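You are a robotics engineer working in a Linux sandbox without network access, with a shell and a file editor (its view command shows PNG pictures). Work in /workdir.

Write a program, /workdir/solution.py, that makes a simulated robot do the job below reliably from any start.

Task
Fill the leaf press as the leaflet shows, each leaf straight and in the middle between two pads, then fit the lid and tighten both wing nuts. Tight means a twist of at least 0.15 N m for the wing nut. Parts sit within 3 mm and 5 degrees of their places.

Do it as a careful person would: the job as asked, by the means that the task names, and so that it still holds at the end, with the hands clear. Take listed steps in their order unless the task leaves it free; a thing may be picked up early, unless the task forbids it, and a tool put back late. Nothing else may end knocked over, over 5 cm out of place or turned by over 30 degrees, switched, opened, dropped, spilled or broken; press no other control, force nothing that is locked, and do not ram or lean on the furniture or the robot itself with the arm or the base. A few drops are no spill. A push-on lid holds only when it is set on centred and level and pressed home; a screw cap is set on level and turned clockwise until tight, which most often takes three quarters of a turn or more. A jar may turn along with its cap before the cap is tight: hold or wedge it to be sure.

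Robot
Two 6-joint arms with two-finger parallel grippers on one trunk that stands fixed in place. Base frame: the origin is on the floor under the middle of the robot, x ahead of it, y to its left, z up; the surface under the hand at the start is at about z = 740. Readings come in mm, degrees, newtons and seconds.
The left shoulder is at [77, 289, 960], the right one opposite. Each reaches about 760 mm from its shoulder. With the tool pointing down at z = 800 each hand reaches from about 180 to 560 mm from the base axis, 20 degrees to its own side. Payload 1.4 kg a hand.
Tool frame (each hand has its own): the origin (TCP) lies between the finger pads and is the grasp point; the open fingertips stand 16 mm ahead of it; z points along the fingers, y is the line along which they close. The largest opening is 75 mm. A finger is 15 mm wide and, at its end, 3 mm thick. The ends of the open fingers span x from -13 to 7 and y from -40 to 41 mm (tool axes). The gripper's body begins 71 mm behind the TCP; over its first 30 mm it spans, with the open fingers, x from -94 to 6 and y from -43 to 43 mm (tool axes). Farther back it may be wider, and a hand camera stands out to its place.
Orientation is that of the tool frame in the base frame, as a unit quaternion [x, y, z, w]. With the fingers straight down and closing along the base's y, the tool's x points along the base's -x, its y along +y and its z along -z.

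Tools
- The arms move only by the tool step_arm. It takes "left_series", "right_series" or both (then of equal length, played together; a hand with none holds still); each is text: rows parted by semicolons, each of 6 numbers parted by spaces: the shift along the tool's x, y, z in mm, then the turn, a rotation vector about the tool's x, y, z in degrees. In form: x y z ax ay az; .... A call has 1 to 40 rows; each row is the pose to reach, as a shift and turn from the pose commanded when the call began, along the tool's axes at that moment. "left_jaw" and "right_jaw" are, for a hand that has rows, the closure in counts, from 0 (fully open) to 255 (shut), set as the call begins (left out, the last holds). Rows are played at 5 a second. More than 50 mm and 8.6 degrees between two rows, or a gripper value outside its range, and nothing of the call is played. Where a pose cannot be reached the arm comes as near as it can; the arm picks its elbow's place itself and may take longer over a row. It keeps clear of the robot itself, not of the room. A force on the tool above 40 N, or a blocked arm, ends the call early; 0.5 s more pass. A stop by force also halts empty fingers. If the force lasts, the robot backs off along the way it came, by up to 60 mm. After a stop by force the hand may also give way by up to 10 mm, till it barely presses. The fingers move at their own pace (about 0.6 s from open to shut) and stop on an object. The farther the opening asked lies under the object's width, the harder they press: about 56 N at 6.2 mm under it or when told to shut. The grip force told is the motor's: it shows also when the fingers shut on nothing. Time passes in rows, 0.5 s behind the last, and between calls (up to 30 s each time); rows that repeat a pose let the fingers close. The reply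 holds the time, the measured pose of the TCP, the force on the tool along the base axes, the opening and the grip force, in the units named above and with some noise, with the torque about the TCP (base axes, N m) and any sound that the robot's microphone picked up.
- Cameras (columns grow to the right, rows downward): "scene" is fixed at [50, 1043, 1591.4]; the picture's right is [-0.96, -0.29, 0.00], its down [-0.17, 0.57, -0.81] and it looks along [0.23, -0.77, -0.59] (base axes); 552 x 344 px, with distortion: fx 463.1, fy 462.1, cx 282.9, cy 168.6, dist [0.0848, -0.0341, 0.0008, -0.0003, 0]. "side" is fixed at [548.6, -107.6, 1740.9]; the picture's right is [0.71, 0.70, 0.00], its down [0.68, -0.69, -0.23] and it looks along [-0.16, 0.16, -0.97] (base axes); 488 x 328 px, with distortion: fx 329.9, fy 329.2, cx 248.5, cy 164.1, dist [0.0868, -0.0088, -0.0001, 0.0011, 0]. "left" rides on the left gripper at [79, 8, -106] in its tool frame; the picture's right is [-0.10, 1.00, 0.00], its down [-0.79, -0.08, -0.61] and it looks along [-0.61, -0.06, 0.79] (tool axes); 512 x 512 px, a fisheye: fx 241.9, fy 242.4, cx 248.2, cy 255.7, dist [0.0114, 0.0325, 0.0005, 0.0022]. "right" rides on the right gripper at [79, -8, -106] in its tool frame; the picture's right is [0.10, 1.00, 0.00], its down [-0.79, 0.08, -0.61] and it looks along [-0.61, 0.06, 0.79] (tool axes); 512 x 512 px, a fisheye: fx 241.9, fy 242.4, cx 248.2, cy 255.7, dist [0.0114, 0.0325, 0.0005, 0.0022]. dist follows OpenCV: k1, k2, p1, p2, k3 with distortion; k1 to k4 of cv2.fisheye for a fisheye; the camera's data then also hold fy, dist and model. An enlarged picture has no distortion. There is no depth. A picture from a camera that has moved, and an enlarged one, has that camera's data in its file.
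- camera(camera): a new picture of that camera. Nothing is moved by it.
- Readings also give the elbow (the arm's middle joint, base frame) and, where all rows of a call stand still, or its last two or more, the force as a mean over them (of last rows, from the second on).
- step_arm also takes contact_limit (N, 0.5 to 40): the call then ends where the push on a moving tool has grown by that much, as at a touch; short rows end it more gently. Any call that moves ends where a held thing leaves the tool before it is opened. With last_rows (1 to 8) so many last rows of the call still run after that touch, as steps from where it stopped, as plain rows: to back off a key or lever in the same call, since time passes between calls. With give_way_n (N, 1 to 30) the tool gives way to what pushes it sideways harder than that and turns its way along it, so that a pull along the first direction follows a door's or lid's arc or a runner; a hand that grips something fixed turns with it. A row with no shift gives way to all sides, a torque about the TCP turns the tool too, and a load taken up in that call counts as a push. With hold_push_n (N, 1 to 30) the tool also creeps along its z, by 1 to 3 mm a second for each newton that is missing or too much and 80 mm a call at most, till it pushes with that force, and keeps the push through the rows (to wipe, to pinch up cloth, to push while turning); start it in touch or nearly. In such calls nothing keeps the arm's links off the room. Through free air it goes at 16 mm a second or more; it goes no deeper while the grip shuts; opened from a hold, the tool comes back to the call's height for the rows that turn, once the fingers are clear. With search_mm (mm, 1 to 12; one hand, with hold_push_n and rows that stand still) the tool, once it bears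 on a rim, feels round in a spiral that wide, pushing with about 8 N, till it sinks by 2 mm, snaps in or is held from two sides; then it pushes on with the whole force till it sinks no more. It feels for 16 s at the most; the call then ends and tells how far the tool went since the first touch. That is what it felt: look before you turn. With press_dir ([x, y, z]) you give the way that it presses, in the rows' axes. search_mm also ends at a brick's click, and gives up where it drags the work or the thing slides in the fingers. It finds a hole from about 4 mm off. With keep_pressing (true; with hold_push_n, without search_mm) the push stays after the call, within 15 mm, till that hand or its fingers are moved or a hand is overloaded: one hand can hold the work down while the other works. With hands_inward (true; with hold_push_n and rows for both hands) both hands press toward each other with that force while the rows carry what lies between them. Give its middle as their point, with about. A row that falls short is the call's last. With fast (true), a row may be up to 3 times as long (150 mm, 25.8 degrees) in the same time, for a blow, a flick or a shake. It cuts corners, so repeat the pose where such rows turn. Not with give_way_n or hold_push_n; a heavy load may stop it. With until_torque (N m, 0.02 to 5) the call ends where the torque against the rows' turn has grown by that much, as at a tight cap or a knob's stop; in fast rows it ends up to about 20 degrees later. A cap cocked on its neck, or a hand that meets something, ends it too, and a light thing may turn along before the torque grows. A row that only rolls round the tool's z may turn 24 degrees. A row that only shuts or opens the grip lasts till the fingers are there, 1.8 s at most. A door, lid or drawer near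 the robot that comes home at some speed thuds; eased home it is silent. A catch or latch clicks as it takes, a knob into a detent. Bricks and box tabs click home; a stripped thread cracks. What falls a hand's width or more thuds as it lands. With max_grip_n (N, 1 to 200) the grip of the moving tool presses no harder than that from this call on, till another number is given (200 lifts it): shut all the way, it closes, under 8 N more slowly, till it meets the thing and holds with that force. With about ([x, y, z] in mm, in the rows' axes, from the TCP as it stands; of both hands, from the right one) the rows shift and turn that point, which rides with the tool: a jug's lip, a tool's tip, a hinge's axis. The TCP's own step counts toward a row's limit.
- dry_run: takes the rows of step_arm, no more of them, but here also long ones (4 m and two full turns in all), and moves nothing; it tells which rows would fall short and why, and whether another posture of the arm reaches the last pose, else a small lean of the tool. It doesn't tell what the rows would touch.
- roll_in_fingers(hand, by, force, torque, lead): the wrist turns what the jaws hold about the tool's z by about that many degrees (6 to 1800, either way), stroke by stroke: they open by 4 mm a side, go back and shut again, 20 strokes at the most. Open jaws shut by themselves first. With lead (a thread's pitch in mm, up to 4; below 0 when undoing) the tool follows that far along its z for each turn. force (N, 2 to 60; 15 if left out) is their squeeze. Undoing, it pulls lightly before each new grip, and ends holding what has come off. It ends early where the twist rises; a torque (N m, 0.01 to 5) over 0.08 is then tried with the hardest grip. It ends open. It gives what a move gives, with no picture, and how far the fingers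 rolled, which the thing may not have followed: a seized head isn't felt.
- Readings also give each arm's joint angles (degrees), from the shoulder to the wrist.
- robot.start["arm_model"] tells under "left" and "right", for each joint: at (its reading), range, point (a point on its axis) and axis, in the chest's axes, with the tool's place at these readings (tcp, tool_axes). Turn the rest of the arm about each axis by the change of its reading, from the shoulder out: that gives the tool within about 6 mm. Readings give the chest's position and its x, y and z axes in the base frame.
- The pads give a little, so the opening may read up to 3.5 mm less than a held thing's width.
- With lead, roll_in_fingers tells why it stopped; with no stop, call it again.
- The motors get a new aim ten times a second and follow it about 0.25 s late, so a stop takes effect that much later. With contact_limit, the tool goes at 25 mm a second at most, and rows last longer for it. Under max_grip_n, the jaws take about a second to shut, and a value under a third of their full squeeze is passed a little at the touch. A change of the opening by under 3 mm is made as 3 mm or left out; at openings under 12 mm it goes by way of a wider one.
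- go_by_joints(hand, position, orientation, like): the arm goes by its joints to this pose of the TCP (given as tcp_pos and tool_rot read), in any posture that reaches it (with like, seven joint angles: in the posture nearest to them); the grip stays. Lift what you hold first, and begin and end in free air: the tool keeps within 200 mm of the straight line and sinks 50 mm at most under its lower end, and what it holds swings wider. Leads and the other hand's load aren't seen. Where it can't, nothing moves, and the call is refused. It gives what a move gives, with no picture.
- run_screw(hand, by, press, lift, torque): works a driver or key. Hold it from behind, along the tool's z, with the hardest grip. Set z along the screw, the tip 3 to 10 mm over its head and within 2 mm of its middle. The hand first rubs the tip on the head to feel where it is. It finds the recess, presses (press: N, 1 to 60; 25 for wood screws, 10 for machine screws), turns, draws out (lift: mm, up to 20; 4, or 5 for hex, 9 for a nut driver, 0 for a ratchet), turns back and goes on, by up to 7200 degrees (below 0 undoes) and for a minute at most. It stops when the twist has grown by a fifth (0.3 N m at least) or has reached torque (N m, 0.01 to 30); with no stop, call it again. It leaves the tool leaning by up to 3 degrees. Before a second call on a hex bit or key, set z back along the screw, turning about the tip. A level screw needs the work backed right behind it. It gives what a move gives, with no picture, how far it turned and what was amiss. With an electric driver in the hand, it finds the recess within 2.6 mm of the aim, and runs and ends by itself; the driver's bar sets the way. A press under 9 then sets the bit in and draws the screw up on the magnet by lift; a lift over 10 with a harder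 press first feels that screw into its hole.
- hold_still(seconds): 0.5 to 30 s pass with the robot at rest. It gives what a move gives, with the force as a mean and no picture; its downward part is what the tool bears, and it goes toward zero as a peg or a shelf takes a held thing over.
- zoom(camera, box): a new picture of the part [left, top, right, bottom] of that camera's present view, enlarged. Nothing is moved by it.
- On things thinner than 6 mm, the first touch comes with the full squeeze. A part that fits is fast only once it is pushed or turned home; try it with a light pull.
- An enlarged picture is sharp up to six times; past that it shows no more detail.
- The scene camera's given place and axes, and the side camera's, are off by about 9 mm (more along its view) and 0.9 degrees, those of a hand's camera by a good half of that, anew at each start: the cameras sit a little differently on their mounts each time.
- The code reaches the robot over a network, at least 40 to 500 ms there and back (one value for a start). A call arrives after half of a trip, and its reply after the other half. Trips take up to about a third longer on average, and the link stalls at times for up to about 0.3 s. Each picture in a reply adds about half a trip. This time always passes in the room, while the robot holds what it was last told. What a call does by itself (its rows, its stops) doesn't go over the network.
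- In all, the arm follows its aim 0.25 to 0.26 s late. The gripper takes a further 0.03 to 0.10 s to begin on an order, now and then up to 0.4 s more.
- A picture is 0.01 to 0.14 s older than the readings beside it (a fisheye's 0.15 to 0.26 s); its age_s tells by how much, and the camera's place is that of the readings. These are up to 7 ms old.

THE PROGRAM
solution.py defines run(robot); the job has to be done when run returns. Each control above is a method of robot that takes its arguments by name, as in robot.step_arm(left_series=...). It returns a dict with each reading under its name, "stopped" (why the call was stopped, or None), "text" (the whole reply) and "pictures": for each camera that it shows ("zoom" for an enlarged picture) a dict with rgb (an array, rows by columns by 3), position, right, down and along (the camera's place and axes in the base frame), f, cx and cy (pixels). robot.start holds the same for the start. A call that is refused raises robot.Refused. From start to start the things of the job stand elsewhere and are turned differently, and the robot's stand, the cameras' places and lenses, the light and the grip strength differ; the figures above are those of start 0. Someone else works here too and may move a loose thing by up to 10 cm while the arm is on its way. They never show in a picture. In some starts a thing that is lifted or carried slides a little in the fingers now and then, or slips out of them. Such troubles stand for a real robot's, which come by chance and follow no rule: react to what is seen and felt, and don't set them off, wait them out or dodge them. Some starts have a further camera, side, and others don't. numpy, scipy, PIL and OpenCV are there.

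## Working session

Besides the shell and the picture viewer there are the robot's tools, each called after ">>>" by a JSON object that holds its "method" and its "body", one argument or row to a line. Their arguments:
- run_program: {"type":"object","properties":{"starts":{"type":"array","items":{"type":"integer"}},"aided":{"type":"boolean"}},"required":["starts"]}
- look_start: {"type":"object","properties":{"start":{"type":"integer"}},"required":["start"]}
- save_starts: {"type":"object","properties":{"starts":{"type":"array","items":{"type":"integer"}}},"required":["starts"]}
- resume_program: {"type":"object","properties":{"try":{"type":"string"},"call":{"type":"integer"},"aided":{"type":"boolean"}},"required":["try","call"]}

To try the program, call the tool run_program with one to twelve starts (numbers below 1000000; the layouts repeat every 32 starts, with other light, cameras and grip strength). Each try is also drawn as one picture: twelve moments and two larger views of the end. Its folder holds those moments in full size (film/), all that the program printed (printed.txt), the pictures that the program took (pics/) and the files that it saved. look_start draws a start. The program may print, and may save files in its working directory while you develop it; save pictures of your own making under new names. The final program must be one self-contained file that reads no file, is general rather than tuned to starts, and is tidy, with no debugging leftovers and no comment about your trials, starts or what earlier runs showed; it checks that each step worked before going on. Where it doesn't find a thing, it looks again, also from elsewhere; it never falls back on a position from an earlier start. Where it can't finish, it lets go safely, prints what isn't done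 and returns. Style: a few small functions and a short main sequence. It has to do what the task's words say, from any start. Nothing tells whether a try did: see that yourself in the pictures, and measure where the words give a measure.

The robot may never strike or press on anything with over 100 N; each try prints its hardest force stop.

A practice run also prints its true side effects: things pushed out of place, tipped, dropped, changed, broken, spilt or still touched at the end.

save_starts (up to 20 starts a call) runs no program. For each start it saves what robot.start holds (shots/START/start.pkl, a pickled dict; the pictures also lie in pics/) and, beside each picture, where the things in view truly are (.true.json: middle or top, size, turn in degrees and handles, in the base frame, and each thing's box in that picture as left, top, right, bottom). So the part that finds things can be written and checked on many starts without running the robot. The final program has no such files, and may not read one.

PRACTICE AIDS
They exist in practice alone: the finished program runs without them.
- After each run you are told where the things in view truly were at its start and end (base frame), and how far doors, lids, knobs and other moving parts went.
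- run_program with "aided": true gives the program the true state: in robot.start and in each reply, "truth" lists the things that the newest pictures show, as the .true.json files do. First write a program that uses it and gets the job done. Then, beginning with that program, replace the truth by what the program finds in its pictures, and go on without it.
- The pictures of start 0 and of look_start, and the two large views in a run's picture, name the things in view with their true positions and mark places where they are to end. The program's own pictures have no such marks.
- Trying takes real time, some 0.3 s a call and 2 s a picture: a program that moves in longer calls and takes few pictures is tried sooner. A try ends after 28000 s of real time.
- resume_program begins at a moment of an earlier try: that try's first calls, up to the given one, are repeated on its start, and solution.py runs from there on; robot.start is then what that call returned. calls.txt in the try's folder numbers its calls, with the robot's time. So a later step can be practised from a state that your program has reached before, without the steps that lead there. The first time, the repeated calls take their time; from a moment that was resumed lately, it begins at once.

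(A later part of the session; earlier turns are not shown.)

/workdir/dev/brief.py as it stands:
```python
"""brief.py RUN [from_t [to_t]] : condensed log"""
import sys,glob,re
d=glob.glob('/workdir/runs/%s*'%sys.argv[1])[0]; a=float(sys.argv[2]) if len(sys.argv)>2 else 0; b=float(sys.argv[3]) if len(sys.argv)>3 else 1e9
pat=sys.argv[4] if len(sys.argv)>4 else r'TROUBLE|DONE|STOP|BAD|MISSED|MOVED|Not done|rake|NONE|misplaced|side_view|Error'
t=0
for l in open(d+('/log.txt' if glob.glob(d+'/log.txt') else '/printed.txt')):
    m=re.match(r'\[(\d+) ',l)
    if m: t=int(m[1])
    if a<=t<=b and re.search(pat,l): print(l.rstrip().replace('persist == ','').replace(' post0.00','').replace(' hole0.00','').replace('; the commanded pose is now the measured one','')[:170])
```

```bash
cd /workdir && for r in runs/027_start{0,8,20,24,29}; do echo $r; grep -E "  T " $r/log.txt | cut -c1-260 | awk '{k=$0; sub(/^\[[^]]*\]/,"",k); gsub(/WIN\([^)]*\)/,"",k); if(k!=p) print; p=k}' | sed -e 's/ p([^)]*)//g' | cut -c1-170; done
```

```text
runs/027_start0
[270 p56]   T base [301.0, 85.0] y-92 |
[364 p70]   T base [297.0, 86.0] y-92 | RED(0.0 -1.0 760 y0)
[434 p80]   T base [296.0, 86.0] y-92 | RED(0.0 -1.0 760 y0)
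[599 p107]   T base [296.0, 86.0] y-92 | RED(-0.1 2.0 760 y-1) YEL(-1.0 -0.0 766 y0)
[669 p117]   T base [296.0, 86.0] y-92 | RED(-0.1 2.0 760 y-1) YEL(-1.0 1.0 766 y0)
[794 p137]   T base [296.0, 86.0] y-92 | RED(-1.0 -0.0 760 y-1) YEL(-1.0 -0.0 766 y-1) GRE(-1.0 1.0 772 y-1)
[878 p150]   T base [297.0, 86.0] y-92 | RED(-1.0 -1.0 760 y-1) YEL(-1.0 -1.0 766 y-1) GRE(-1.0 -0.0 772 y-1)
[944 p160]   T base [297.0, 86.0] y-92 | RED(-1.0 -1.0 760 y-1) YEL(-1.0 -1.0 766 y-1) GRE(-1.0 -0.0 772 y-1) LID(0.0 -1.0 784 y0)
[1136 p184]   T base [298.0, 87.0] y-92 | RED(0.0 -1.0 760 y-1) YEL(0.0 -1.0 766 y0) GRE(-1.0 -0.0 772 y-1) LID(-1.0 -1.0 784 y0) WIN(-66.0 -0.3 806 y-32) WIN(66.1 -0.7 8
[1217 p198]   T base [297.0, 87.0] y-93 | RED(-0.9 -1.1 760 y-1) YEL(-1.0 -0.1 766 y1) GRE(-2.0 0.9 772 y0) LID(-1.0 -0.1 784 y0) WIN(-66.1 -0.5 806 y-31) WIN(66.1 0.5 80
[1238 p201]   T base [297.0, 87.0] y-93 | RED(-0.9 -1.1 760 y-1) YEL(-1.9 -1.1 766 y1) GRE(-2.0 0.9 772 y0) LID(-1.0 -0.1 784 y0) WIN(-66.1 -0.5 805 y-33) WIN(65.1 0.4 80
[1255 p203]   T base [297.0, 88.0] y-93 | RED(0.1 -1.0 760 y-1) YEL(-0.9 -1.1 766 y1) GRE(-1.0 -0.1 772 y0) LID(-1.0 -0.1 784 y0) WIN(-66.1 -0.5 805 y-32) WIN(66.1 0.5 80
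[1276 p205]   T base [296.0, 88.0] y-93 | RED(0.0 0.0 760 y0) YEL(-1.0 -0.1 766 y1) GRE(-1.1 0.9 772 y0) LID(-1.0 -0.1 784 y0) WIN(-66.1 -0.5 804 y-32) WIN(66.1 0.5 806 y
[1293 p207]   T base [296.0, 88.0] y-93 | RED(-0.9 -1.1 760 y0) YEL(-1.0 -0.1 766 y1) GRE(-1.1 0.9 772 y0) LID(-1.0 -0.1 784 y0) WIN(-66.1 -0.5 804 y-32) WIN(66.1 0.5 806
[1311 p209]   T base [296.0, 88.0] y-92 | RED(-1.0 -1.0 760 y-1) YEL(-1.0 -1.0 766 y0) GRE(-1.0 1.0 772 y-1) LID(-1.0 -0.0 784 y-1) WIN(-66.1 0.7 803 y-34) WIN(66.1 -0.7 
[1329 p211]   T base [295.0, 88.0] y-92 | RED(-1.0 -0.0 760 y-1) YEL(-1.0 -0.0 766 y0) GRE(-2.0 0.9 773 y-1) LID(-1.0 -0.0 784 y-1) WIN(-66.1 0.7 803 y-34) WIN(66.0 0.3 8
[1347 p213]   T base [295.0, 88.0] y-92 | RED(-1.0 -0.0 760 y-1) YEL(-1.0 -0.0 766 y0) GRE(-2.0 0.9 773 y-1) LID(-1.0 -0.0 784 y-1) WIN(-66.1 0.7 802 y-34) WIN(66.0 0.3 8
[1365 p215]   T base [295.0, 88.0] y-92 | RED(-1.0 -0.0 760 y-1) YEL(-1.0 -0.0 766 y0) GRE(-2.0 0.9 773 y-1) LID(-1.0 -0.0 784 y-1) WIN(-66.1 0.7 802 y-34) WIN(66.0 0.3 8
[1382 p217]   T base [295.0, 88.0] y-92 | RED(-1.0 -0.0 760 y-1) YEL(-1.0 -0.0 766 y0) GRE(-2.0 0.9 773 y-1) LID(-1.0 -0.0 784 y-1) WIN(-66.1 0.7 801 y-35) WIN(66.0 0.3 8
[1400 p219]   T base [295.0, 88.0] y-92 | RED(-1.0 -1.0 760 y-1) YEL(-1.0 -0.0 766 y0) GRE(-2.0 0.9 773 y-1) LID(-1.0 -0.0 784 y-1) WIN(-66.1 0.7 801 y-35) WIN(65.1 -0.7 
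[1423 p222]   T base [295.0, 88.0] y-92 | RED(-1.0 -1.0 760 y-1) YEL(-1.0 -0.0 766 y0) GRE(-2.0 -0.1 773 y0) LID(-1.0 -0.0 784 y0) WIN(-66.1 0.7 801 y-35) WIN(66.1 -0.7 8
[1440 p225]   T base [295.0, 88.0] y-92 | RED(-1.0 -1.0 760 y-1) YEL(-1.0 -0.0 766 y0) GRE(-2.0 -0.1 773 y0) LID(-1.0 -1.0 784 y0) WIN(-66.0 -0.3 801 y-35) WIN(66.1 -0.7 
[1458 p227]   T base [294.0, 88.0] y-93 | RED(-0.9 -1.1 760 y0) YEL(-1.0 -0.1 766 y0) GRE(-1.1 0.9 773 y0) LID(-1.0 -0.1 784 y1) WIN(-66.1 -0.5 801 y-34) WIN(66.1 0.5 805
[1476 p229]   T base [294.0, 88.0] y-93 | RED(-0.9 -1.1 760 y0) YEL(-1.0 -0.1 766 y0) GRE(-1.1 0.9 773 y0) LID(-1.0 -0.1 784 y1) WIN(-66.1 -0.5 801 y-34) WIN(66.1 0.5 804
[1512 p233]   T base [294.0, 88.0] y-93 | RED(-0.9 -1.1 760 y0) YEL(-1.0 -0.1 766 y0) GRE(-1.1 0.9 773 y0) LID(-0.0 0.0 784 y1) WIN(-66.1 -0.5 801 y-34) WIN(66.1 0.5 803 
[1529 p235]   T base [294.0, 88.0] y-93 | RED(-0.9 -1.1 760 y0) YEL(-1.0 -0.1 766 y0) GRE(-1.1 0.9 773 y0) LID(-0.0 0.0 784 y1) WIN(-66.1 -0.5 801 y-34) WIN(66.1 0.5 803 
[1547 p237]   T base [294.0, 88.0] y-93 | RED(-0.9 -1.1 760 y0) YEL(-1.0 -0.1 766 y0) GRE(-1.1 0.9 773 y0) LID(-0.0 0.0 784 y1) WIN(-66.1 -0.5 801 y-34) WIN(66.1 0.5 802 
[1565 p239]   T base [294.0, 88.0] y-93 | RED(0.1 -1.0 760 y0) YEL(-1.0 -0.1 766 y0) GRE(-1.1 0.9 773 y0) LID(-0.0 0.0 784 y1) WIN(-66.1 -0.5 801 y-34) WIN(66.1 -0.5 802 
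[1582 p241]   T base [294.0, 88.0] y-93 | RED(0.1 -1.0 760 y0) YEL(-1.0 -0.1 766 y0) GRE(-1.0 -0.1 773 y0) LID(-0.0 0.0 784 y0) WIN(-66.1 -0.5 801 y-34) WIN(66.1 -0.5 801
[1600 p243]   T base [293.0, 88.0] y-93 | RED(-0.0 0.0 760 y0) YEL(-1.1 0.9 766 y0) GRE(-1.1 0.9 773 y0) LID(-0.1 1.0 784 y1) WIN(-66.1 0.5 801 y-34) WIN(66.1 0.5 801 y52
[1618 p245]   T base [293.0, 88.0] y-93 | RED(-0.0 0.0 760 y0) YEL(-1.1 0.9 766 y0) GRE(-1.1 0.9 773 y0) LID(-0.1 1.0 784 y1) WIN(66.1 0.5 800 y53) WIN(-66.1 0.5 801 y-34
[1636 p247]   T base [293.0, 88.0] y-93 | RED(0.1 -1.0 760 y0) YEL(-0.0 0.0 766 y0) GRE(-1.1 0.9 773 y0) LID(-0.0 0.0 784 y0) WIN(66.1 -0.5 800 y54) WIN(-66.1 -0.5 801 y-
[1656 p249]   T base [292.0, 85.0] y-95 | RED(-1.0 -0.1 761 y0 t1) YEL(-1.1 0.9 767 y0 t1) GRE(-1.2 1.9 774 y0 t1) LID(-0.1 1.0 785 y0 t1) WIN(66.3 -0.2 800 y-82 t1) WIN(
[1658 p250]   T base [292.0, 85.0] y-95 | RED(-1.0 -0.1 761 y0 t1) YEL(-1.1 0.9 767 y0 t1) GRE(-1.2 1.9 774 y0 t1) LID(-1.1 0.9 785 y1 t1) WIN(66.3 -0.2 800 y-82 t1) WIN(
[1684 p252]   T base [292.0, 86.0] y-95 | RED(-0.0 0.0 760 y0 t1) YEL(-1.1 0.9 766 y0 t1) GRE(-1.1 0.9 773 y0 t1) LID(-0.0 0.0 784 y1 t1) WIN(66.3 -0.2 800 y-81) WIN(-66.
[1709 p255]   T base [292.0, 86.0] y-95 | RED(-1.0 -0.1 759 y-1) YEL(-1.1 0.9 766 y0) GRE(-1.1 0.9 772 y0) LID(-0.0 0.0 784 y0) WIN(-66.3 0.2 800 y-29) WIN(66.3 -0.2 800 
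[1726 p257]   T base [295.0, 86.0] y-97 | RED(-1.0 -0.1 759 y-1) YEL(-1.1 0.9 766 y0) GRE(-1.2 1.9 772 y0) LID(-1.1 0.9 784 y0) WIN(-66.6 0.9 800 y-60) WIN(65.5 -0.0 800 
runs/027_start8
[256 p58]   T base [397.0, -3.0] y-91 |
[324 p69]   T base [394.0, -2.0] y-91 | RED(1.0 1.0 760 y0)
[386 p80]   T base [394.0, -2.0] y-91 | RED(1.0 0.0 760 y0)
[583 p110]   T base [391.0, -2.0] y-91 | RED(0.9 4.0 760 y-1) YEL(1.0 1.0 766 y-1)
[635 p121]   T base [391.0, -2.0] y-91 | RED(0.9 4.0 760 y-1) YEL(1.0 1.0 766 y-1)
[925 p162]   T base [382.0, -3.0] y-92 | RED(1.7 8.1 760 y-1) YEL(-0.0 1.0 766 y-2) GRE(1.0 0.0 772 y0)
[1003 p177]   T base [381.0, -3.0] y-92 | RED(1.7 8.1 760 y-1) YEL(-0.1 2.0 766 y-2) GRE(1.0 0.0 772 y0)
[1110 p192]   T base [381.0, -3.0] y-92 | RED(1.7 8.1 760 y-1) YEL(-0.1 2.0 766 y-2) GRE(1.0 0.0 772 y-1) LID(-0.0 0.0 784 y0)
[1475 p238]   T base [382.0, -2.0] y-93 | RED(-0.4 7.0 760 y0) YEL(-1.1 0.9 766 y-1) GRE(-0.9 -1.1 772 y0) LID(-0.9 -1.1 784 y1) WIN(66.1 -0.5 806 y38) WIN(-66.1 -0.5 806
[1493 p240]   T base [382.0, -2.0] y-93 | RED(-0.3 6.0 760 y-1) YEL(-1.0 -0.1 766 y-2) GRE(-1.0 -0.1 772 y0) LID(-0.9 -1.1 784 y1) WIN(66.1 -0.5 806 y38) WIN(-66.1 -0.5 8
[1513 p243]   T base [382.0, -2.0] y-93 | RED(-1.3 5.9 760 y-1) YEL(-1.0 -0.1 766 y-2) GRE(-1.0 -0.1 772 y0) LID(-0.9 -1.1 784 y1) WIN(-66.1 -0.5 805 y-37) WIN(66.1 -0.5 
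[1529 p245]   T base [381.0, -2.0] y-93 | RED(-1.4 6.9 760 y-1) YEL(-1.1 0.9 766 y-2) GRE(-1.1 0.9 772 y0) LID(-2.0 -0.1 784 y1) WIN(-66.1 0.5 805 y-38) WIN(66.1 0.5 806 
[1548 p247]   T base [381.0, -1.0] y-93 | RED(-0.4 7.0 760 y-1) YEL(-0.1 1.0 766 y-2) GRE(0.0 0.0 772 y0) LID(-1.0 -0.1 784 y1) WIN(-65.1 0.6 804 y-38) WIN(66.1 0.5 806 y
[1565 p249]   T base [381.0, -1.0] y-93 | RED(-0.4 7.0 760 y-1) YEL(-1.1 0.9 766 y-2) GRE(0.0 0.0 772 y0) LID(-1.0 -0.1 784 y1) WIN(-66.1 -0.5 804 y-37) WIN(66.1 0.5 806 
[1582 p251]   T base [381.0, -1.0] y-93 | RED(-0.4 7.0 760 y-1) YEL(-1.1 0.9 766 y-2) GRE(-1.0 -0.1 772 y0) LID(-0.9 -1.1 784 y1) WIN(-66.1 -0.5 803 y-38) WIN(66.1 0.5 80
[1599 p253]   T base [381.0, -1.0] y-93 | RED(-1.3 5.9 760 y-1) YEL(-1.0 -0.1 766 y-2) GRE(-1.0 -0.1 773 y1) LID(-0.9 -1.1 784 y1) WIN(-66.1 -0.5 803 y-37) WIN(66.1 -0.5 
[1632 p257]   T base [380.0, 0.0] y-93 | RED(-0.4 7.0 760 y0) YEL(-0.1 1.0 766 y-2) GRE(0.0 0.0 773 y1) LID(-1.0 -0.1 784 y1) WIN(-66.1 -0.5 802 y-38) WIN(66.1 0.5 806 y3
[1649 p259]   T base [380.0, 0.0] y-93 | RED(-0.4 7.0 760 y0) YEL(-0.1 1.0 766 y-2) GRE(0.0 0.0 773 y1) LID(-0.9 -1.1 784 y1) WIN(-66.1 -0.5 801 y-37) WIN(66.1 0.5 806 y3
[1666 p261]   T base [380.0, 0.0] y-93 | RED(-0.4 7.0 760 y0) YEL(-1.1 0.9 766 y-2) GRE(0.0 0.0 773 y1) LID(-0.9 -1.1 784 y1) WIN(-66.1 -0.5 801 y-37) WIN(66.1 0.5 806 y3
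[1686 p264]   T base [380.0, 0.0] y-93 | RED(-0.3 6.0 760 y0) YEL(-1.0 -0.1 766 y-1) GRE(0.0 0.0 773 y1) LID(-0.9 -1.1 784 y1) WIN(-66.1 -0.5 801 y-37) WIN(66.1 0.5 806 y
[1708 p267]   T base [379.0, 0.0] y-93 | RED(-0.4 7.0 760 y0) YEL(-0.1 1.0 766 y-2) GRE(-0.1 1.0 773 y1) LID(-1.0 -0.1 784 y1) WIN(-66.1 -0.5 801 y-38) WIN(66.1 0.5 805 y
[1727 p269]   T base [379.0, 0.0] y-93 | RED(-0.4 7.0 760 y0) YEL(-0.1 1.0 766 y-2) GRE(0.0 0.0 773 y1) LID(0.0 0.0 784 y1) WIN(-66.1 -0.5 801 y-38) WIN(66.1 0.5 805 y37)
[1745 p271]   T base [379.0, 0.0] y-93 | RED(-0.4 7.0 760 y0) YEL(0.0 0.0 766 y-2) GRE(0.0 0.0 773 y0) LID(0.0 0.0 784 y1) WIN(-66.1 -0.5 801 y-38) WIN(66.1 0.5 804 y37)
[1763 p273]   T base [378.0, -1.0] y-93 | RED(-1.4 6.9 760 y0) YEL(-1.1 0.9 766 y-2) GRE(-1.1 0.9 773 y0) LID(-1.0 -0.1 784 y0) WIN(-66.1 0.5 801 y-38) WIN(66.1 0.5 804 y
[1782 p275]   T base [378.0, -1.0] y-93 | RED(-0.4 7.0 760 y0) YEL(-1.1 0.9 766 y-2) GRE(-1.0 -0.1 773 y0) LID(-1.0 -0.1 784 y0) WIN(-66.1 -0.5 801 y-38) WIN(66.1 0.5 803
[1817 p279]   T base [378.0, -1.0] y-93 | RED(-0.4 7.0 760 y-1) YEL(-1.1 0.9 766 y-2) GRE(0.0 0.0 773 y0) LID(-1.0 -0.1 784 y0) WIN(-66.1 -0.5 801 y-38) WIN(66.1 -0.5 802
[1838 p281]   T base [378.0, -1.0] y-93 | RED(-0.4 7.0 760 y0) YEL(-1.1 0.9 766 y-2) GRE(-1.0 -0.1 773 y0) LID(-1.0 -0.1 784 y1) WIN(-66.1 -0.5 801 y-38) WIN(66.1 -0.5 80
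[1856 p283]   T base [378.0, -1.0] y-93 | RED(-0.4 7.0 760 y0) YEL(-1.1 0.9 766 y-2) GRE(0.0 0.0 773 y0) LID(-1.0 -0.1 784 y0) WIN(66.1 -0.5 801 y37) WIN(-66.1 -0.5 801 y
[1874 p285]   T base [378.0, -1.0] y-93 | RED(-0.4 7.0 760 y0) YEL(-1.1 0.9 766 y-2) GRE(0.0 0.0 773 y0) LID(-1.0 -0.1 784 y1) WIN(66.1 -0.5 801 y36) WIN(-66.1 -0.5 801 y
[1892 p287]   T base [377.0, -1.0] y-93 | RED(-0.4 7.0 760 y-1) YEL(-0.1 1.0 766 y-2) GRE(-0.1 1.0 773 y0) LID(-1.1 0.9 784 y0) WIN(66.1 0.5 800 y36) WIN(-66.1 0.5 801 y-
[1910 p289]   T base [377.0, -1.0] y-93 | RED(-0.4 7.0 760 y-1) YEL(-0.1 1.0 766 y-2) GRE(-0.1 1.0 773 y0) LID(-0.1 1.0 784 y1) WIN(66.1 0.5 800 y38) WIN(-66.1 0.5 801 y-
[1929 p291]   T base [374.0, -2.0] y-94 | RED(-1.5 6.9 762 y0 t1) YEL(-1.1 0.9 768 y-2 t2) GRE(-1.1 0.9 774 y1 t2) LID(-1.0 -0.1 786 y1 t2) WIN(66.2 -0.4 800 y-57 t1) WIN
[1930 p292]   T base [374.0, -1.0] y-93 | RED(-0.4 7.0 761 y-1 t1) YEL(-0.1 1.0 768 y-3 t2) GRE(0.0 0.0 774 y0 t2) LID(0.0 0.0 786 y0 t2) WIN(67.1 -0.5 800 y-56 t1) WIN(-
[1963 p296]   T base [374.0, 0.0] y-92 | RED(-1.3 8.0 760 y-2) YEL(-0.0 1.0 766 y-3 t1) GRE(-0.0 1.0 773 y-1 t1) LID(-0.0 1.0 784 y-1 t1) WIN(66.1 -0.7 800 y-33) WIN(-66.
[1983 p299]   T base [374.0, 3.0] y-92 | RED(-0.2 7.0 759 y-1) YEL(-0.0 1.0 766 y-2) GRE(0.0 0.0 772 y0) LID(0.0 0.0 784 y0) WIN(66.1 -0.7 799 y-36) WIN(-66.0 -0.3 800 y-
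[2000 p301]   T base [379.0, 2.0] y-96 | RED(-0.7 7.0 760 y-1) YEL(-0.1 1.0 766 y-2) GRE(-0.1 1.0 772 y0) LID(-0.1 1.0 784 y0) WIN(66.3 0.9 800 y-36) WIN(-65.4 0.2 800 y-
[2002 p302]   T base [379.0, 2.0] y-96 | RED(-0.7 7.0 760 y-1) YEL(-0.1 1.0 766 y-2) GRE(-0.1 1.0 772 y0) LID(0.0 0.0 784 y0) WIN(66.3 0.9 800 y-36) WIN(-65.4 0.2 800 y-6
runs/027_start20
[273 p56]   T base [309.0, 115.0] y-99 |
[322 p66]   T base [309.0, 115.0] y-99 | RED(0.0 0.0 760 y0)
[390 p76]   T base [309.0, 115.0] y-99 | RED(0.0 0.0 760 y0)
[538 p97]   T base [307.0, 115.0] y-100 | RED(0.5 3.1 760 y-2) YEL(0.0 0.0 766 y0)
[600 p107]   T base [307.0, 115.0] y-100 | RED(0.5 3.1 760 y-2) YEL(0.0 0.0 766 y0)
[648 p116]   T base [307.0, 115.0] y-100 | RED(0.5 3.1 760 y-2) YEL(0.0 0.0 766 y0) GRE(1.0 0.2 772 y1)
[717 p126]   T base [307.0, 115.0] y-100 | RED(0.5 3.1 760 y-2) YEL(0.0 0.0 766 y0) GRE(1.0 0.2 772 y1)
[778 p136]   T base [307.0, 115.0] y-100 | RED(0.5 3.1 760 y-2) YEL(0.0 0.0 766 y0) GRE(1.0 0.2 772 y1) LID(1.0 0.2 784 y0)
[998 p165]   T base [308.0, 114.0] y-100 | RED(-0.5 3.0 760 y-1) YEL(-1.0 -0.2 766 y0) GRE(0.8 1.2 772 y2) LID(0.8 1.2 784 y0) WIN(-66.1 0.5 806 y-15) WIN(65.9 0.5 806 y-
[1019 p167]   T base [309.0, 114.0] y-99 | RED(-0.5 3.0 760 y-2) YEL(-1.0 -0.2 766 y-1) GRE(0.0 0.0 772 y0) LID(-0.2 1.0 784 y-1) WIN(-65.9 0.7 806 y-16) WIN(65.9 -0.7 80
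[1040 p170]   T base [309.0, 114.0] y-99 | RED(-0.5 3.0 760 y-2) YEL(-1.0 -0.2 766 y-1) GRE(0.0 0.0 772 y0) LID(-0.2 1.0 784 y-1) WIN(-65.9 0.7 805 y-19) WIN(65.9 -0.7 80
[1060 p172]   T base [309.0, 115.0] y-100 | RED(-0.5 3.0 760 y-1) YEL(-1.0 -0.2 766 y0) GRE(0.0 0.0 772 y1) LID(-0.2 1.0 784 y0) WIN(-65.9 -0.5 805 y-18) WIN(65.9 0.5 806
[1078 p174]   T base [309.0, 115.0] y-99 | RED(-0.5 3.0 760 y-2) YEL(-1.0 -0.2 766 y-1) GRE(0.0 0.0 772 y0) LID(-0.2 1.0 784 y-1) WIN(-65.9 0.7 804 y-19) WIN(65.9 -0.7 80
[1096 p176]   T base [309.0, 115.0] y-99 | RED(-0.3 2.0 760 y-2) YEL(-1.0 -0.2 766 y-1) GRE(0.0 0.0 772 y1) LID(0.0 0.0 784 y-1) WIN(-65.8 -0.3 804 y-19) WIN(65.9 -0.7 80
[1116 p178]   T base [308.0, 115.0] y-99 | RED(-0.5 3.0 760 y-2) YEL(-1.0 -0.2 766 y-1) GRE(-0.2 1.0 772 y1) LID(-0.2 1.0 784 y0) WIN(-65.9 0.7 803 y-19) WIN(65.8 0.3 806
[1134 p180]   T base [308.0, 115.0] y-99 | RED(-0.5 3.0 760 y-2) YEL(-1.0 -0.2 766 y-1) GRE(-0.2 1.0 773 y1) LID(-0.2 1.0 784 y0) WIN(-66.9 0.5 803 y-19) WIN(65.8 0.3 806
[1154 p182]   T base [308.0, 116.0] y-99 | RED(0.5 3.1 760 y-2) YEL(-0.0 0.0 766 y-1) GRE(1.0 0.2 773 y1) LID(0.8 1.1 784 y0) WIN(-65.9 0.7 802 y-18) WIN(66.8 0.4 806 y-3
[1171 p184]   T base [308.0, 116.0] y-99 | RED(0.5 3.1 760 y-2) YEL(-0.0 0.0 766 y-1) GRE(1.0 0.2 773 y1) LID(0.8 1.1 784 y0) WIN(-65.9 0.7 802 y-19) WIN(66.8 0.4 806 y-3
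[1189 p186]   T base [308.0, 116.0] y-99 | RED(-0.5 3.0 760 y-2) YEL(-1.0 -0.2 766 y-1) GRE(1.0 0.2 773 y1) LID(1.0 0.2 784 y0) WIN(-65.8 -0.3 801 y-19) WIN(65.9 -0.7 806
[1206 p188]   T base [308.0, 116.0] y-99 | RED(-0.3 2.0 760 y-2) YEL(-1.0 -0.2 766 y-1) GRE(-0.0 0.0 773 y1) LID(1.0 0.2 784 y0) WIN(-65.8 -0.3 801 y-18) WIN(65.9 -0.7 80
[1226 p191]   T base [308.0, 116.0] y-99 | RED(-0.3 2.0 760 y-1) YEL(-0.0 0.0 766 y-1) GRE(1.0 0.2 773 y1) LID(1.0 0.2 784 y0) WIN(-65.9 0.7 801 y-19) WIN(65.9 -0.7 806 y
[1245 p194]   T base [308.0, 116.0] y-99 | RED(0.7 2.1 760 y-1) YEL(-0.0 0.0 766 y-1) GRE(1.0 0.2 773 y1) LID(1.0 0.2 784 y0) WIN(-65.9 0.7 801 y-19) WIN(66.9 -0.5 805 y6
[1262 p196]   T base [308.0, 115.0] y-99 | RED(-0.3 2.0 760 y-1) YEL(-1.0 -0.2 766 y-1) GRE(0.0 0.0 773 y1) LID(0.0 0.0 784 y0) WIN(-65.9 0.7 801 y-19) WIN(65.9 -0.7 805 
[1280 p198]   T base [308.0, 115.0] y-99 | RED(-0.3 2.0 760 y-1) YEL(-1.0 -0.2 766 y-1) GRE(0.0 0.0 773 y1) LID(0.0 0.0 784 y0) WIN(-65.9 0.7 801 y-19) WIN(65.9 -0.7 804 
[1332 p204]   T base [308.0, 115.0] y-99 | RED(-0.5 3.0 760 y-1) YEL(-1.0 -0.2 766 y-1) GRE(0.0 0.0 773 y1) LID(1.0 0.2 784 y0) WIN(-65.9 0.7 801 y-19) WIN(65.9 -0.7 803 
[1350 p206]   T base [308.0, 115.0] y-100 | RED(-0.5 3.0 760 y0) YEL(-1.0 -0.2 766 y0) GRE(0.0 0.0 773 y2) LID(1.0 0.2 784 y1) WIN(-65.9 -0.5 801 y-18) WIN(65.9 0.5 802 y
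[1368 p208]   T base [308.0, 115.0] y-100 | RED(-0.5 3.0 760 y0) YEL(-1.2 0.8 766 y0) GRE(0.0 0.0 773 y2) LID(1.0 0.2 784 y1) WIN(-65.9 -0.5 801 y-18) WIN(65.9 0.5 802 y6
[1385 p210]   T base [308.0, 115.0] y-99 | RED(-0.5 3.0 760 y-1) YEL(-1.1 0.8 766 y-1) GRE(0.0 0.0 773 y1) LID(0.8 1.1 784 y0) WIN(-65.9 0.7 801 y-19) WIN(65.8 0.3 801 y6
[1402 p212]   T base [308.0, 115.0] y-99 | RED(-0.5 3.0 760 y-1) YEL(-1.1 0.8 766 y-1) GRE(0.0 0.0 773 y1) LID(0.8 1.1 784 y0) WIN(-65.9 0.7 801 y-19) WIN(65.9 -0.7 801 y
[1420 p214]   T base [308.0, 115.0] y-100 | RED(-0.5 3.0 760 y0) YEL(-1.2 0.8 766 y0) GRE(0.0 0.0 773 y2) LID(0.8 1.2 784 y1) WIN(65.9 0.5 800 y63) WIN(-65.9 -0.5 801 y-1
[1438 p216]   T base [308.0, 115.0] y-100 | RED(-0.5 3.0 760 y0) YEL(-0.2 1.0 766 y0) GRE(1.0 0.2 773 y2) LID(0.8 1.2 784 y1) WIN(65.9 0.5 800 y64) WIN(-65.9 -0.5 801 y-1
[1458 p218]   T base [309.0, 113.0] y-101 | RED(0.4 3.1 760 y-1 t1) YEL(-0.0 0.0 767 y-1 t1) GRE(1.0 0.2 773 y2 t1) LID(1.0 0.2 785 y0 t1) WIN(66.5 -1.3 800 y-79 t1) WIN(
[1460 p219]   T base [309.0, 113.0] y-101 | RED(-0.6 2.9 760 y-1 t1) YEL(-0.0 0.0 767 y-1 t1) GRE(1.0 0.2 773 y2 t1) LID(1.0 0.2 785 y0 t1) WIN(66.5 -1.3 800 y-78 t1) WIN
[1483 p221]   T base [309.0, 113.0] y-101 | RED(-0.4 2.0 760 y-1 t1) YEL(-1.0 -0.2 767 y-1 t1) GRE(-0.0 0.0 773 y2 t1) LID(1.0 0.2 785 y0 t1) WIN(66.3 -0.4 800 y-78 t1) W
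[1508 p224]   T base [309.0, 113.0] y-101 | RED(-0.6 2.9 760 y-1 t1) YEL(-1.0 -0.2 766 y-1 t1) GRE(-0.0 0.0 773 y2 t1) LID(-0.0 0.0 784 y0 t1) WIN(66.3 -0.4 800 y-78 t1) 
[1529 p226]   T base [314.0, 112.0] y-104 | RED(0.5 2.2 760 y-1) YEL(0.0 0.0 766 y-1) GRE(1.0 0.2 772 y2) LID(1.0 0.2 784 y0) WIN(-66.0 0.0 800 y-45) WIN(66.0 -0.0 800 y-
[1531 p227]   T base [314.0, 112.0] y-104 | RED(0.5 2.2 760 y-1) YEL(0.0 0.0 766 y-1) GRE(1.0 0.2 772 y2) LID(1.0 0.2 784 y0) WIN(-66.0 0.0 800 y-45) WIN(66.0 -0.0 800 y-
runs/027_start24
[309 p56]   T base [307.0, 108.0] y-87 |
[530 p88]   T base [302.0, 108.0] y-87 | RED(-0.1 -1.0 760 y0)
[594 p98]   T base [302.0, 108.0] y-87 | RED(-0.1 -1.0 760 y0)
[660 p108]   T base [304.0, 108.0] y-87 | RED(-1.0 0.1 760 y1) YEL(0.0 0.0 766 y-1)
[731 p118]   T base [304.0, 108.0] y-87 | RED(-1.1 -0.9 760 y0) YEL(-1.1 -0.9 766 y-1)
[904 p144]   T base [303.0, 108.0] y-87 | RED(-0.9 2.0 760 y-1) YEL(-1.9 1.1 766 y-1) GRE(0.9 -1.1 772 y1)
[1043 p161]   T base [303.0, 108.0] y-87 | RED(-0.9 2.0 760 y-1) YEL(-1.9 1.1 766 y-1) GRE(0.9 -1.1 772 y1)
runs/027_start29
[210 p48]   T base [404.0, 21.0] y-107 |
[277 p59]   T base [403.0, 21.0] y-107 | RED(0.0 0.0 760 y0)
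[336 p69]   T base [403.0, 21.0] y-107 | RED(0.0 0.0 760 y0)
[592 p103]   T base [403.0, 21.0] y-107 | RED(1.6 1.5 760 y-1) YEL(0.3 -1.0 766 y0)
[643 p113]   T base [403.0, 21.0] y-107 | RED(1.6 1.5 760 y-1) YEL(0.3 -1.0 766 y0)
[780 p134]   T base [403.0, 21.0] y-107 | RED(1.6 1.5 760 y-1) YEL(0.3 -1.0 766 y0) GRE(0.0 0.0 772 y0)
```

```bash
cd /workdir && python3 dev/brief.py 027_start0 320 600 'sight_press|measure_load|pick|lay_leaf|misplaced' | cut -c1-150; python3 dev/brief.py 027_start8 660 770 'sight_press|measure_load|pick|lay_leaf|misplaced'| cut -c1-150
```

```text
[321 p64] sight_press right (299.4 94.1 742.1 y90.6 t0.0) top(299.6 92.9 743.5 y90.2 t0.2) s0.98 bolts 0.97 tip0.84 off[-1.  -0.2  1.2 -0.4]
[321 p64] measure_load [ 0.01  0.   -0.    0.23  0.03  0.01] w38.1 s0.98 r0.15
[330 p65] sight_press right (300.3 93.8 741.6 y90.6 t0.0) top(300.5 92.8 743.3 y90.3 t0.2) s0.98 bolts 0.96 tip0.81 off[-0.9 -0.2  1.9 -0.3]
[330 p65] measure_load [-0.03 -0.   -0.17 -0.19 -0.04 -0.01] w38.1 s0.98 r0.14
[339 p66] sight_press right (299.2 94.1 741.0 y90.5 t0.0) top(299.5 93.0 743.3 y90.2 t0.2) s0.98 bolts 0.97 tip0.92 off[-1.1 -0.2  2.8 -0.3]
[339 p66] measure_load [ 0.09 -0.03  0.11 -0.27 -0.12  0.05] w38.1 s0.98 r0.14
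[347 p67] sight_press right (298.7 94.1 742.6 y90.6 t0.0) top(298.6 93.0 743.4 y90.2 t0.2) s0.98 bolts 0.97 tip0.83 off[-1.   0.   0.5 -0.4]
[347 p67] measure_load [-0.1   0.01 -0.12  0.14  0.15 -0.  ] w38.1 s0.98 r0.14
[356 p68] sight_press right (298.6 94.1 741.7 y90.6 t0.0) top(298.5 92.7 743.1 y90.2 t0.2) s0.99 bolts 0.97 tip0.83 off[-1.3  0.1  1.5 -0.4]
[356 p68] measure_load [-0.    0.04  0.06  0.06 -0.   -0.03] w38.1 s0.98 r0.14
[356 p68] lay_leaf before release [ 0.3 -0.4  7.4 -0.  -0.1  0.3]
[364 p69] sight_press right (294.6 93.7 743.0 y90.1 t0.0) top(293.6 92.5 745.2 y90.0 t0.4) s0.99 bolts 0.99 tip0.97 off[-1.3  1.2  1.6 -0.1]
[364 p69] misplaced red leaf OK [ 0.23 -0.88  0.23 -0.15  0.12  0.18] s0.99 r0.15
[382 p73] sight_press left (296.4 94.1 743.5 y89.9 t0.0) top(295.0 92.7 744.1 y89.6 t0.1) s1.00 bolts 0.80 tip0.69 off[-1.7  1.2 -0.5 -0.3]
[400 p74] pick pad w55.6
[401 p75] measure_load [-0.78 -0.27  0.98  0.28 -0.32  0.29] w55.6 s0.98 r0.08 hole0.96
[410 p76] sight_press left (297.3 92.0 742.6 y89.2 t0.0) top(296.0 90.8 743.6 y89.3 t0.5) s0.98 bolts 0.85 tip0.79 off[-1.3  1.2  0.6  0.1]
[413 p77] measure_load [ 0.06  0.01 -6.34 -0.15 -2.29  0.01] w55.6 s0.95 r0.11 hole0.83
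[426 p78] measure_load [ 0.04 -0.01 -0.01  0.14 -0.03  0.  ] w55.6 s0.96 r0.10 hole0.88
[434 p79] sight_press left (295.1 93.2 742.5 y89.4 t0.0) top(295.9 94.4 744.0 y89.7 t0.2) s0.99 bolts 0.87 tip0.97 off[ 1.1 -0.9  1.2  0.3]
[434 p79] misplaced pad OK [-1.15  0.81  1.51 -0.25  0.14  0.33] s0.96 r0.10
[462 p84] pick yellow leaf w38.8
[463 p85] measure_load [-0.43 -0.15  0.91 -0.54 -0.21 -0.36] w38.8 s0.96 r0.12
[468 p86] sight_press right (296.6 93.3 742.5 y89.7 t0.0) top(297.6 92.6 745.0 y89.9 t0.7) s0.97 bolts 0.93 tip0.96 off[-0.7 -1.1  1.9  0.1]
[468 p86] measure_load [-0.74 -0.05 -1.15 -1.3   0.7  -0.06] w38.8 s0.94 r0.18
[470 p87] sight_press right (296.3 93.1 742.5 y89.6 t0.0) top(297.2 92.1 744.7 y89.9 t0.4) s0.96 bolts 0.94 tip0.95 off[-0.8 -0.9  1.8  0.3]
[470 p87] measure_load [-0.22  0.   -1.07 -0.44  0.45 -0.1 ] w38.8 s0.94 r0.16
[479 p88] sight_press right (294.9 93.7 742.6 y89.8 t0.0) top(295.8 92.7 744.6 y89.7 t0.5) s0.97 bolts 0.95 tip0.97 off[-0.9 -1.   1.8 -0.1]
[479 p88] measure_load [ 0.23 -0.03  0.37 -0.45 -0.65 -0.  ] w38.8 s0.87 r0.21
[488 p89] sight_press right (294.8 93.9 742.5 y89.8 t0.0) top(295.3 93.1 744.2 y89.2 t0.6) s0.97 bolts 0.96 tip0.92 off[-0.7 -0.6  1.4 -0.6]
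[488 p89] measure_load [-0.01  0.09  0.2   1.01  0.5  -0.1 ] w38.8 s0.95 r0.15
[496 p90] sight_press right (294.9 93.9 742.4 y89.8 t0.0) top(295.5 93.1 744.2 y89.3 t0.6) s0.96 bolts 0.98 tip0.95 off[-0.7 -0.6  1.5 -0.5]
[496 p90] measure_load [-0.09 -0.05 -0.32 -1.23  0.15 -0.06] w38.8 s0.93 r0.18
[496 p90] lay_leaf before release [-0.5  0.5  8.  -1.1  0.4 -0.1]
[504 p91] sight_press right (296.1 92.6 742.6 y89.8 t0.0) top(296.1 92.3 745.1 y89.3 t0.7) s0.98 bolts 0.96 tip1.00 off[-0.5  0.1  1.9 -0.5]
[504 p91] misplaced yellow leaf BAD [ 0.34  3.   -0.15 -0.07  0.18  1.7 ] s0.99 r0.09
[529 p93] pick yellow leaf w38.8
[531 p94] measure_load [-0.12  1.12 -1.38  0.01 -1.19  3.72] w38.8 s0.97 r0.13
[534 p95] sight_press left (295.8 93.8 742.3 y89.7 t0.0) top(295.8 94.8 745.3 y89.5 t1.1) s1.00 bolts 0.78 tip0.82 off[ 1.   0.   2.8 -0.2]
[534 p95] measure_load [ 0.51 -0.1  -1.13 -0.01 -1.33  0.12] w38.8 s0.96 r0.13
[537 p96] sight_press left (294.9 93.0 742.8 y89.5 t0.0) top(294.8 93.7 744.2 y89.4 t0.6) s0.99 bolts 0.85 tip0.86 off[ 0.5  0.1  0.7 -0.1]
[537 p96] measure_load [-0.59  0.01  1.17 -1.1   1.85 -0.04] w38.8 s1.00 r0.10
[540 p97] sight_press left (294.9 92.8 742.7 y89.5 t0.0) top(294.7 93.6 743.8 y89.5 t0.5) s1.00 bolts 0.83 tip0.86 off[ 0.7  0.1  0.6 -0.1]
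[540 p97] measure_load [ 0.1  -0.04 -0.26 -0.13 -0.27  0.04] w38.8 s1.00 r0.09
[540 p97] lay_leaf before release [-0.  -0.1  0.4 -0.2 -0.1 -0.3]
[547 p98] sight_press left (295.7 92.6 742.2 y89.5 t0.0) top(295.7 93.8 745.5 y89.5 t1.2) s0.99 bolts 0.86 tip1.00 off[ 1.2 -0.2  3.1 -0.1]
[547 p98] misplaced yellow leaf BAD [-0.64 -1.53 -0.11  0.01 -0.34 -0.71] s1.00 r0.09
[567 p100] pick yellow leaf w38.5
[568 p101] measure_load [ 0.04  0.84 -1.17 -0.11 -1.18  0.18] w38.5 s0.98 r0.12
[572 p102] sight_press left (295.8 93.1 742.2 y89.5 t0.0) top(297.0 93.8 743.3 y89.4 t0.1) s1.00 bolts 0.97 tip0.94 off[ 0.7 -1.2  1.  -0.2]
[572 p102] measure_load [ 0.08 -0.03 -0.15  0.51 -0.68 -0.06] w38.5 s0.95 r0.15
[574 p103] sight_press left (295.6 93.8 742.4 y89.6 t0.0) top(296.7 94.7 742.8 y89.4 t0.2) s1.00 bolts 0.85 tip0.83 off[ 0.8 -1.2  0.2 -0.2]
[574 p103] measure_load [-0.2  -0.07  0.36 -1.    1.13  0.07] w38.5 s1.00 r0.09
[583 p104] sight_press left (295.1 92.7 742.6 y89.5 t0.0) top(296.0 93.3 742.7 y89.4 t0.1) s0.98 bolts 0.85 tip0.92 off[ 0.5 -1.1 -0.2 -0.2]
[583 p104] measure_load [ 0.08 -0.03 -0.17 -0.02 -0.23 -0.03] w38.5 s1.00 r0.09
[592 p105] sight_press left (295.3 92.9 742.4 y89.4 t0.0) top(296.3 93.6 742.5 y89.3 t0.1) s0.98 bolts 0.85 tip0.86 off[ 0.6 -1.2 -0.1 -0.2]
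[592 p105] measure_load [-0.02  0.03 -0.01 -0.08 -0.04  0.02] w38.5 s1.00 r0.09
[592 p105] lay_leaf before release [-0.1 -0.4  1.2 -0.1 -0.1  0.1]
[599 p106] sight_press left (296.1 92.7 742.2 y89.6 t0.0) top(297.2 93.5 743.7 y89.4 t0.1) s0.99 bolts 0.91 tip1.00 off[ 0.8 -1.3  1.3 -0.2]
[599 p106] misplaced yellow leaf OK [-0.42 -0.3  -0.19 -0.01 -0.31 -0.02] s1.00 r0.10
[661 p124] pick green leaf w38.9
[662 p125] measure_load [ 0.72 -0.29 -0.03 -0.43 -0.29 -0.03] w38.9 s0.99 r0.11
[670 p126] sight_press right (381.8 3.3 742.0 y91.5 t0.0) top(382.9 2.3 743.5 y90.7 t0.4) s1.00 bolts 0.98 tip1.00 off[-1.2 -0.1  2.  -0. ]
[670 p126] measure_load [ 0.85 -0.06 -1.4   0.96 -0.78 -0.01] w38.9 s0.99 r0.10
[672 p127] sight_press right (383.0 4.0 742.2 y90.4 t0.0) top(382.9 2.6 744.2 y90.8 t0.4) s0.98 bolts 0.96 tip0.97 off[-1.3  0.1  2.   0.3]
[672 p127] measure_load [-0.32  0.02  0.4   0.43  0.6  -0.03] w38.9 s1.00 r0.09
[680 p128] sight_press right (382.7 4.1 742.2 y90.3 t0.0) top(382.7 2.9 743.7 y90.6 t0.7) s0.98 bolts 0.95 tip0.97 off[-1.2 -0.1  1.5  0.3]
[680 p128] measure_load [-0.11 -0.01  0.19 -0.04  0.16  0.02] w38.9 s0.99 r0.10
[688 p129] sight_press right (382.5 4.1 741.8 y90.3 t0.0) top(382.3 3.2 743.6 y90.5 t0.5) s0.99 bolts 0.94 tip0.86 off[-1.1  0.1  2.1  0.2]
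[688 p129] measure_load [-0.03  0.04  0.07  0.29  0.05 -0.02] w38.9 s0.98 r0.10
[696 p130] sight_press right (383.0 3.5 742.0 y90.4 t0.0) top(383.9 2.7 743.6 y89.9 t0.7) s0.99 bolts 0.99 tip1.00 off[-0.8 -0.9  1.6 -0.5]
[696 p130] measure_load [ 0.06 -0.01 -0.13 -0.01 -0.13 -0.03] w38.9 s0.99 r0.10
[704 p131] sight_press right (382.9 3.6 741.8 y90.4 t0.0) top(384.4 2.2 743.7 y90.3 t0.7) s0.99 bolts 0.96 tip0.89 off[-1.6 -1.5  2.1 -0.1]
[704 p131] measure_load [ 0.   -0.02 -0.01 -0.22  0.05  0.05] w38.9 s0.97 r0.11
[704 p131] lay_leaf before release [ 0.2  0.2  7.7 -0.1  0.   0.1]
[711 p132] sight_press right (383.6 3.1 742.1 y90.3 t0.0) top(383.2 1.4 744.8 y90.4 t0.8) s0.99 bolts 0.94 tip1.00 off[-1.8  0.3  2.6  0.2]
[711 p132] misplaced green leaf BAD [ 0.28  2.33 -0.08  0.03  0.01 -0.09] s0.99 r0.11
[735 p134] pick green leaf w38.9
[737 p135] measure_load [ 0.57  0.66 -0.83  0.79  0.93 -1.66] w38.9 s0.99 r0.13
[740 p136] sight_press left (384.0 2.4 742.1 y90.1 t0.0) top(385.1 1.8 743.4 y90.1 t0.1) s1.00 bolts 0.75 tip0.96 off[-0.6 -1.1  1.4 -0. ]
[740 p136] measure_load [-0.2   0.04 -0.76 -0.59  0.38 -0.03] w38.9 s0.95 r0.15
[742 p137] sight_press left (383.8 2.5 742.3 y90.0 t0.0) top(384.9 2.0 743.8 y90.1 t0.2) s0.98 bolts 0.93 tip1.00 off[-0.5 -1.3  1.3  0.1]
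[742 p137] measure_load [ 0.16  0.07  0.29  0.33 -0.13  0.  ] w38.9 s0.98 r0.12
[750 p138] sight_press left (383.4 2.0 742.2 y90.0 t0.0) top(384.6 1.4 743.4 y90.1 t0.1) s0.99 bolts 0.95 tip0.97 off[-0.6 -1.2  1.2  0.1]
[750 p138] measure_load [ 0.1  -0.01  0.45  0.4  -0.51  0.02] w38.9 s1.00 r0.10
[758 p139] sight_press left (383.4 1.9 742.2 y90.0 t0.0) top(384.6 1.3 743.6 y90.0 t0.1) s0.99 bolts 0.91 tip0.94 off[-0.6 -1.2  1.4  0. ]
[758 p139] measure_load [-0.2   0.01 -0.34 -0.37  0.69 -0.01] w38.9 s1.00 r0.10
[758 p139] lay_leaf before release [-0.1 -0.1  0.3 -0.6  0.7 -0. ]
[764 p140] sight_press left (383.7 1.6 742.6 y90.0 t0.0) top(384.8 1.0 744.5 y89.9 t0.1) s0.99 bolts 0.97 tip1.00 off[-0.6 -1.2  1.5 -0.1]
[764 p140] misplaced green leaf BAD [ 0.37 -3.92 -0.19  0.02  0.2  -0.32] s1.00 r0.11
```

```bash
cd /workdir && head -c 1500 runs/027_start0/calls.txt; grep -n "" runs/027_start0/calls.txt | sed -n '195,215p' | cut -c1-220
```

```text
1 2.5 s step_arm
2 4.5 s step_arm
3 4.9 s zoom
4 7.0 s step_arm
5 7.4 s zoom
6 11.6 s step_arm
7 15.0 s step_arm
8 15.4 s zoom
9 17.4 s step_arm
10 17.7 s zoom
11 22.1 s step_arm
12 25.3 s step_arm
13 25.6 s camera
14 26.8 s zoom
15 29.0 s step_arm
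16 29.3 s zoom
17 33.0 s step_arm
18 33.3 s zoom
19 38.3 s step_arm
20 38.6 s zoom
21 41.5 s step_arm
22 41.8 s zoom
23 45.6 s step_arm
24 50.2 s step_arm
25 50.5 s zoom
26 54.4 s step_arm
27 54.7 s zoom
28 59.5 s step_arm
29 59.8 s zoom
30 62.6 s step_arm
31 63.0 s zoom
32 68.6 s step_arm
33 70.6 s step_arm
34 70.9 s camera
35 73.2 s step_arm
36 73.5 s camera
37 76.6 s step_arm
38 76.9 s camera
39 79.2 s step_arm
40 79.5 s camera
41 83.3 s step_arm
42 86.5 s step_arm
43 86.8 s camera
44 89.1 s step_arm
45 89.4 s camera
46 92.0 s step_arm
47 92.3 s camera
48 94.8 s step_arm
49 96.8 s step_arm
50 97.1 s camera
51 99.4 s step_arm
52 99.7 s camera
53 102.7 s step_arm
54 103.0 s camera
55 105.3 s step_arm
56 105.6 s camera
57 109.5 s step_arm
58 112.7 s step_arm
59 113.0 s camera
60 115.2 s step_arm
61 115.5 s camera
62 118.2 s step_arm
63 118.5 s camera
64 120.9 s step_arm
65 124.7 s step_arm
66 125.0 s zoom
67 129.4 s step_arm
68 129.7 s zoom
69 133.1 s step_arm
70 135.5 s step_arm
71 136.7 s step_arm
72 140.5 s step_arm
73 142.2 s step_arm
74 144.2 s step_arm
75 145.4 s step_arm
76 148.0 s step_arm
77 148.3 s zoom
78 150.1 s step_arm
79 150.4 s zoom
80 154.3 s step_arm
81 154.6 s zoom
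82 159.6 s step_arm
83 159.9 s zoom
84 163.2 s s195:195 379.2 s step_arm
196:196 381.8 s step_arm
197:197 382.1 s zoom
198:198 383.7 s step_arm
199:199 390.5 s step_arm
200:200 390.9 s zoom
201:201 394.3 s step_arm
202:202 396.9 s step_arm
203:203 399.7 s step_arm
204:204 401.3 s step_arm
205:205 401.6 s zoom
206:206 403.3 s step_arm
207:207 409.9 s step_arm
208:208 410.2 s zoom
209:209 412.6 s step_arm
210:210 412.9 s zoom
211:211 415.7 s step_arm
212:212 418.4 s step_arm
213:213 421.0 s step_arm
214:214 423.6 s step_arm
215:215 425.8 s step_arm
```

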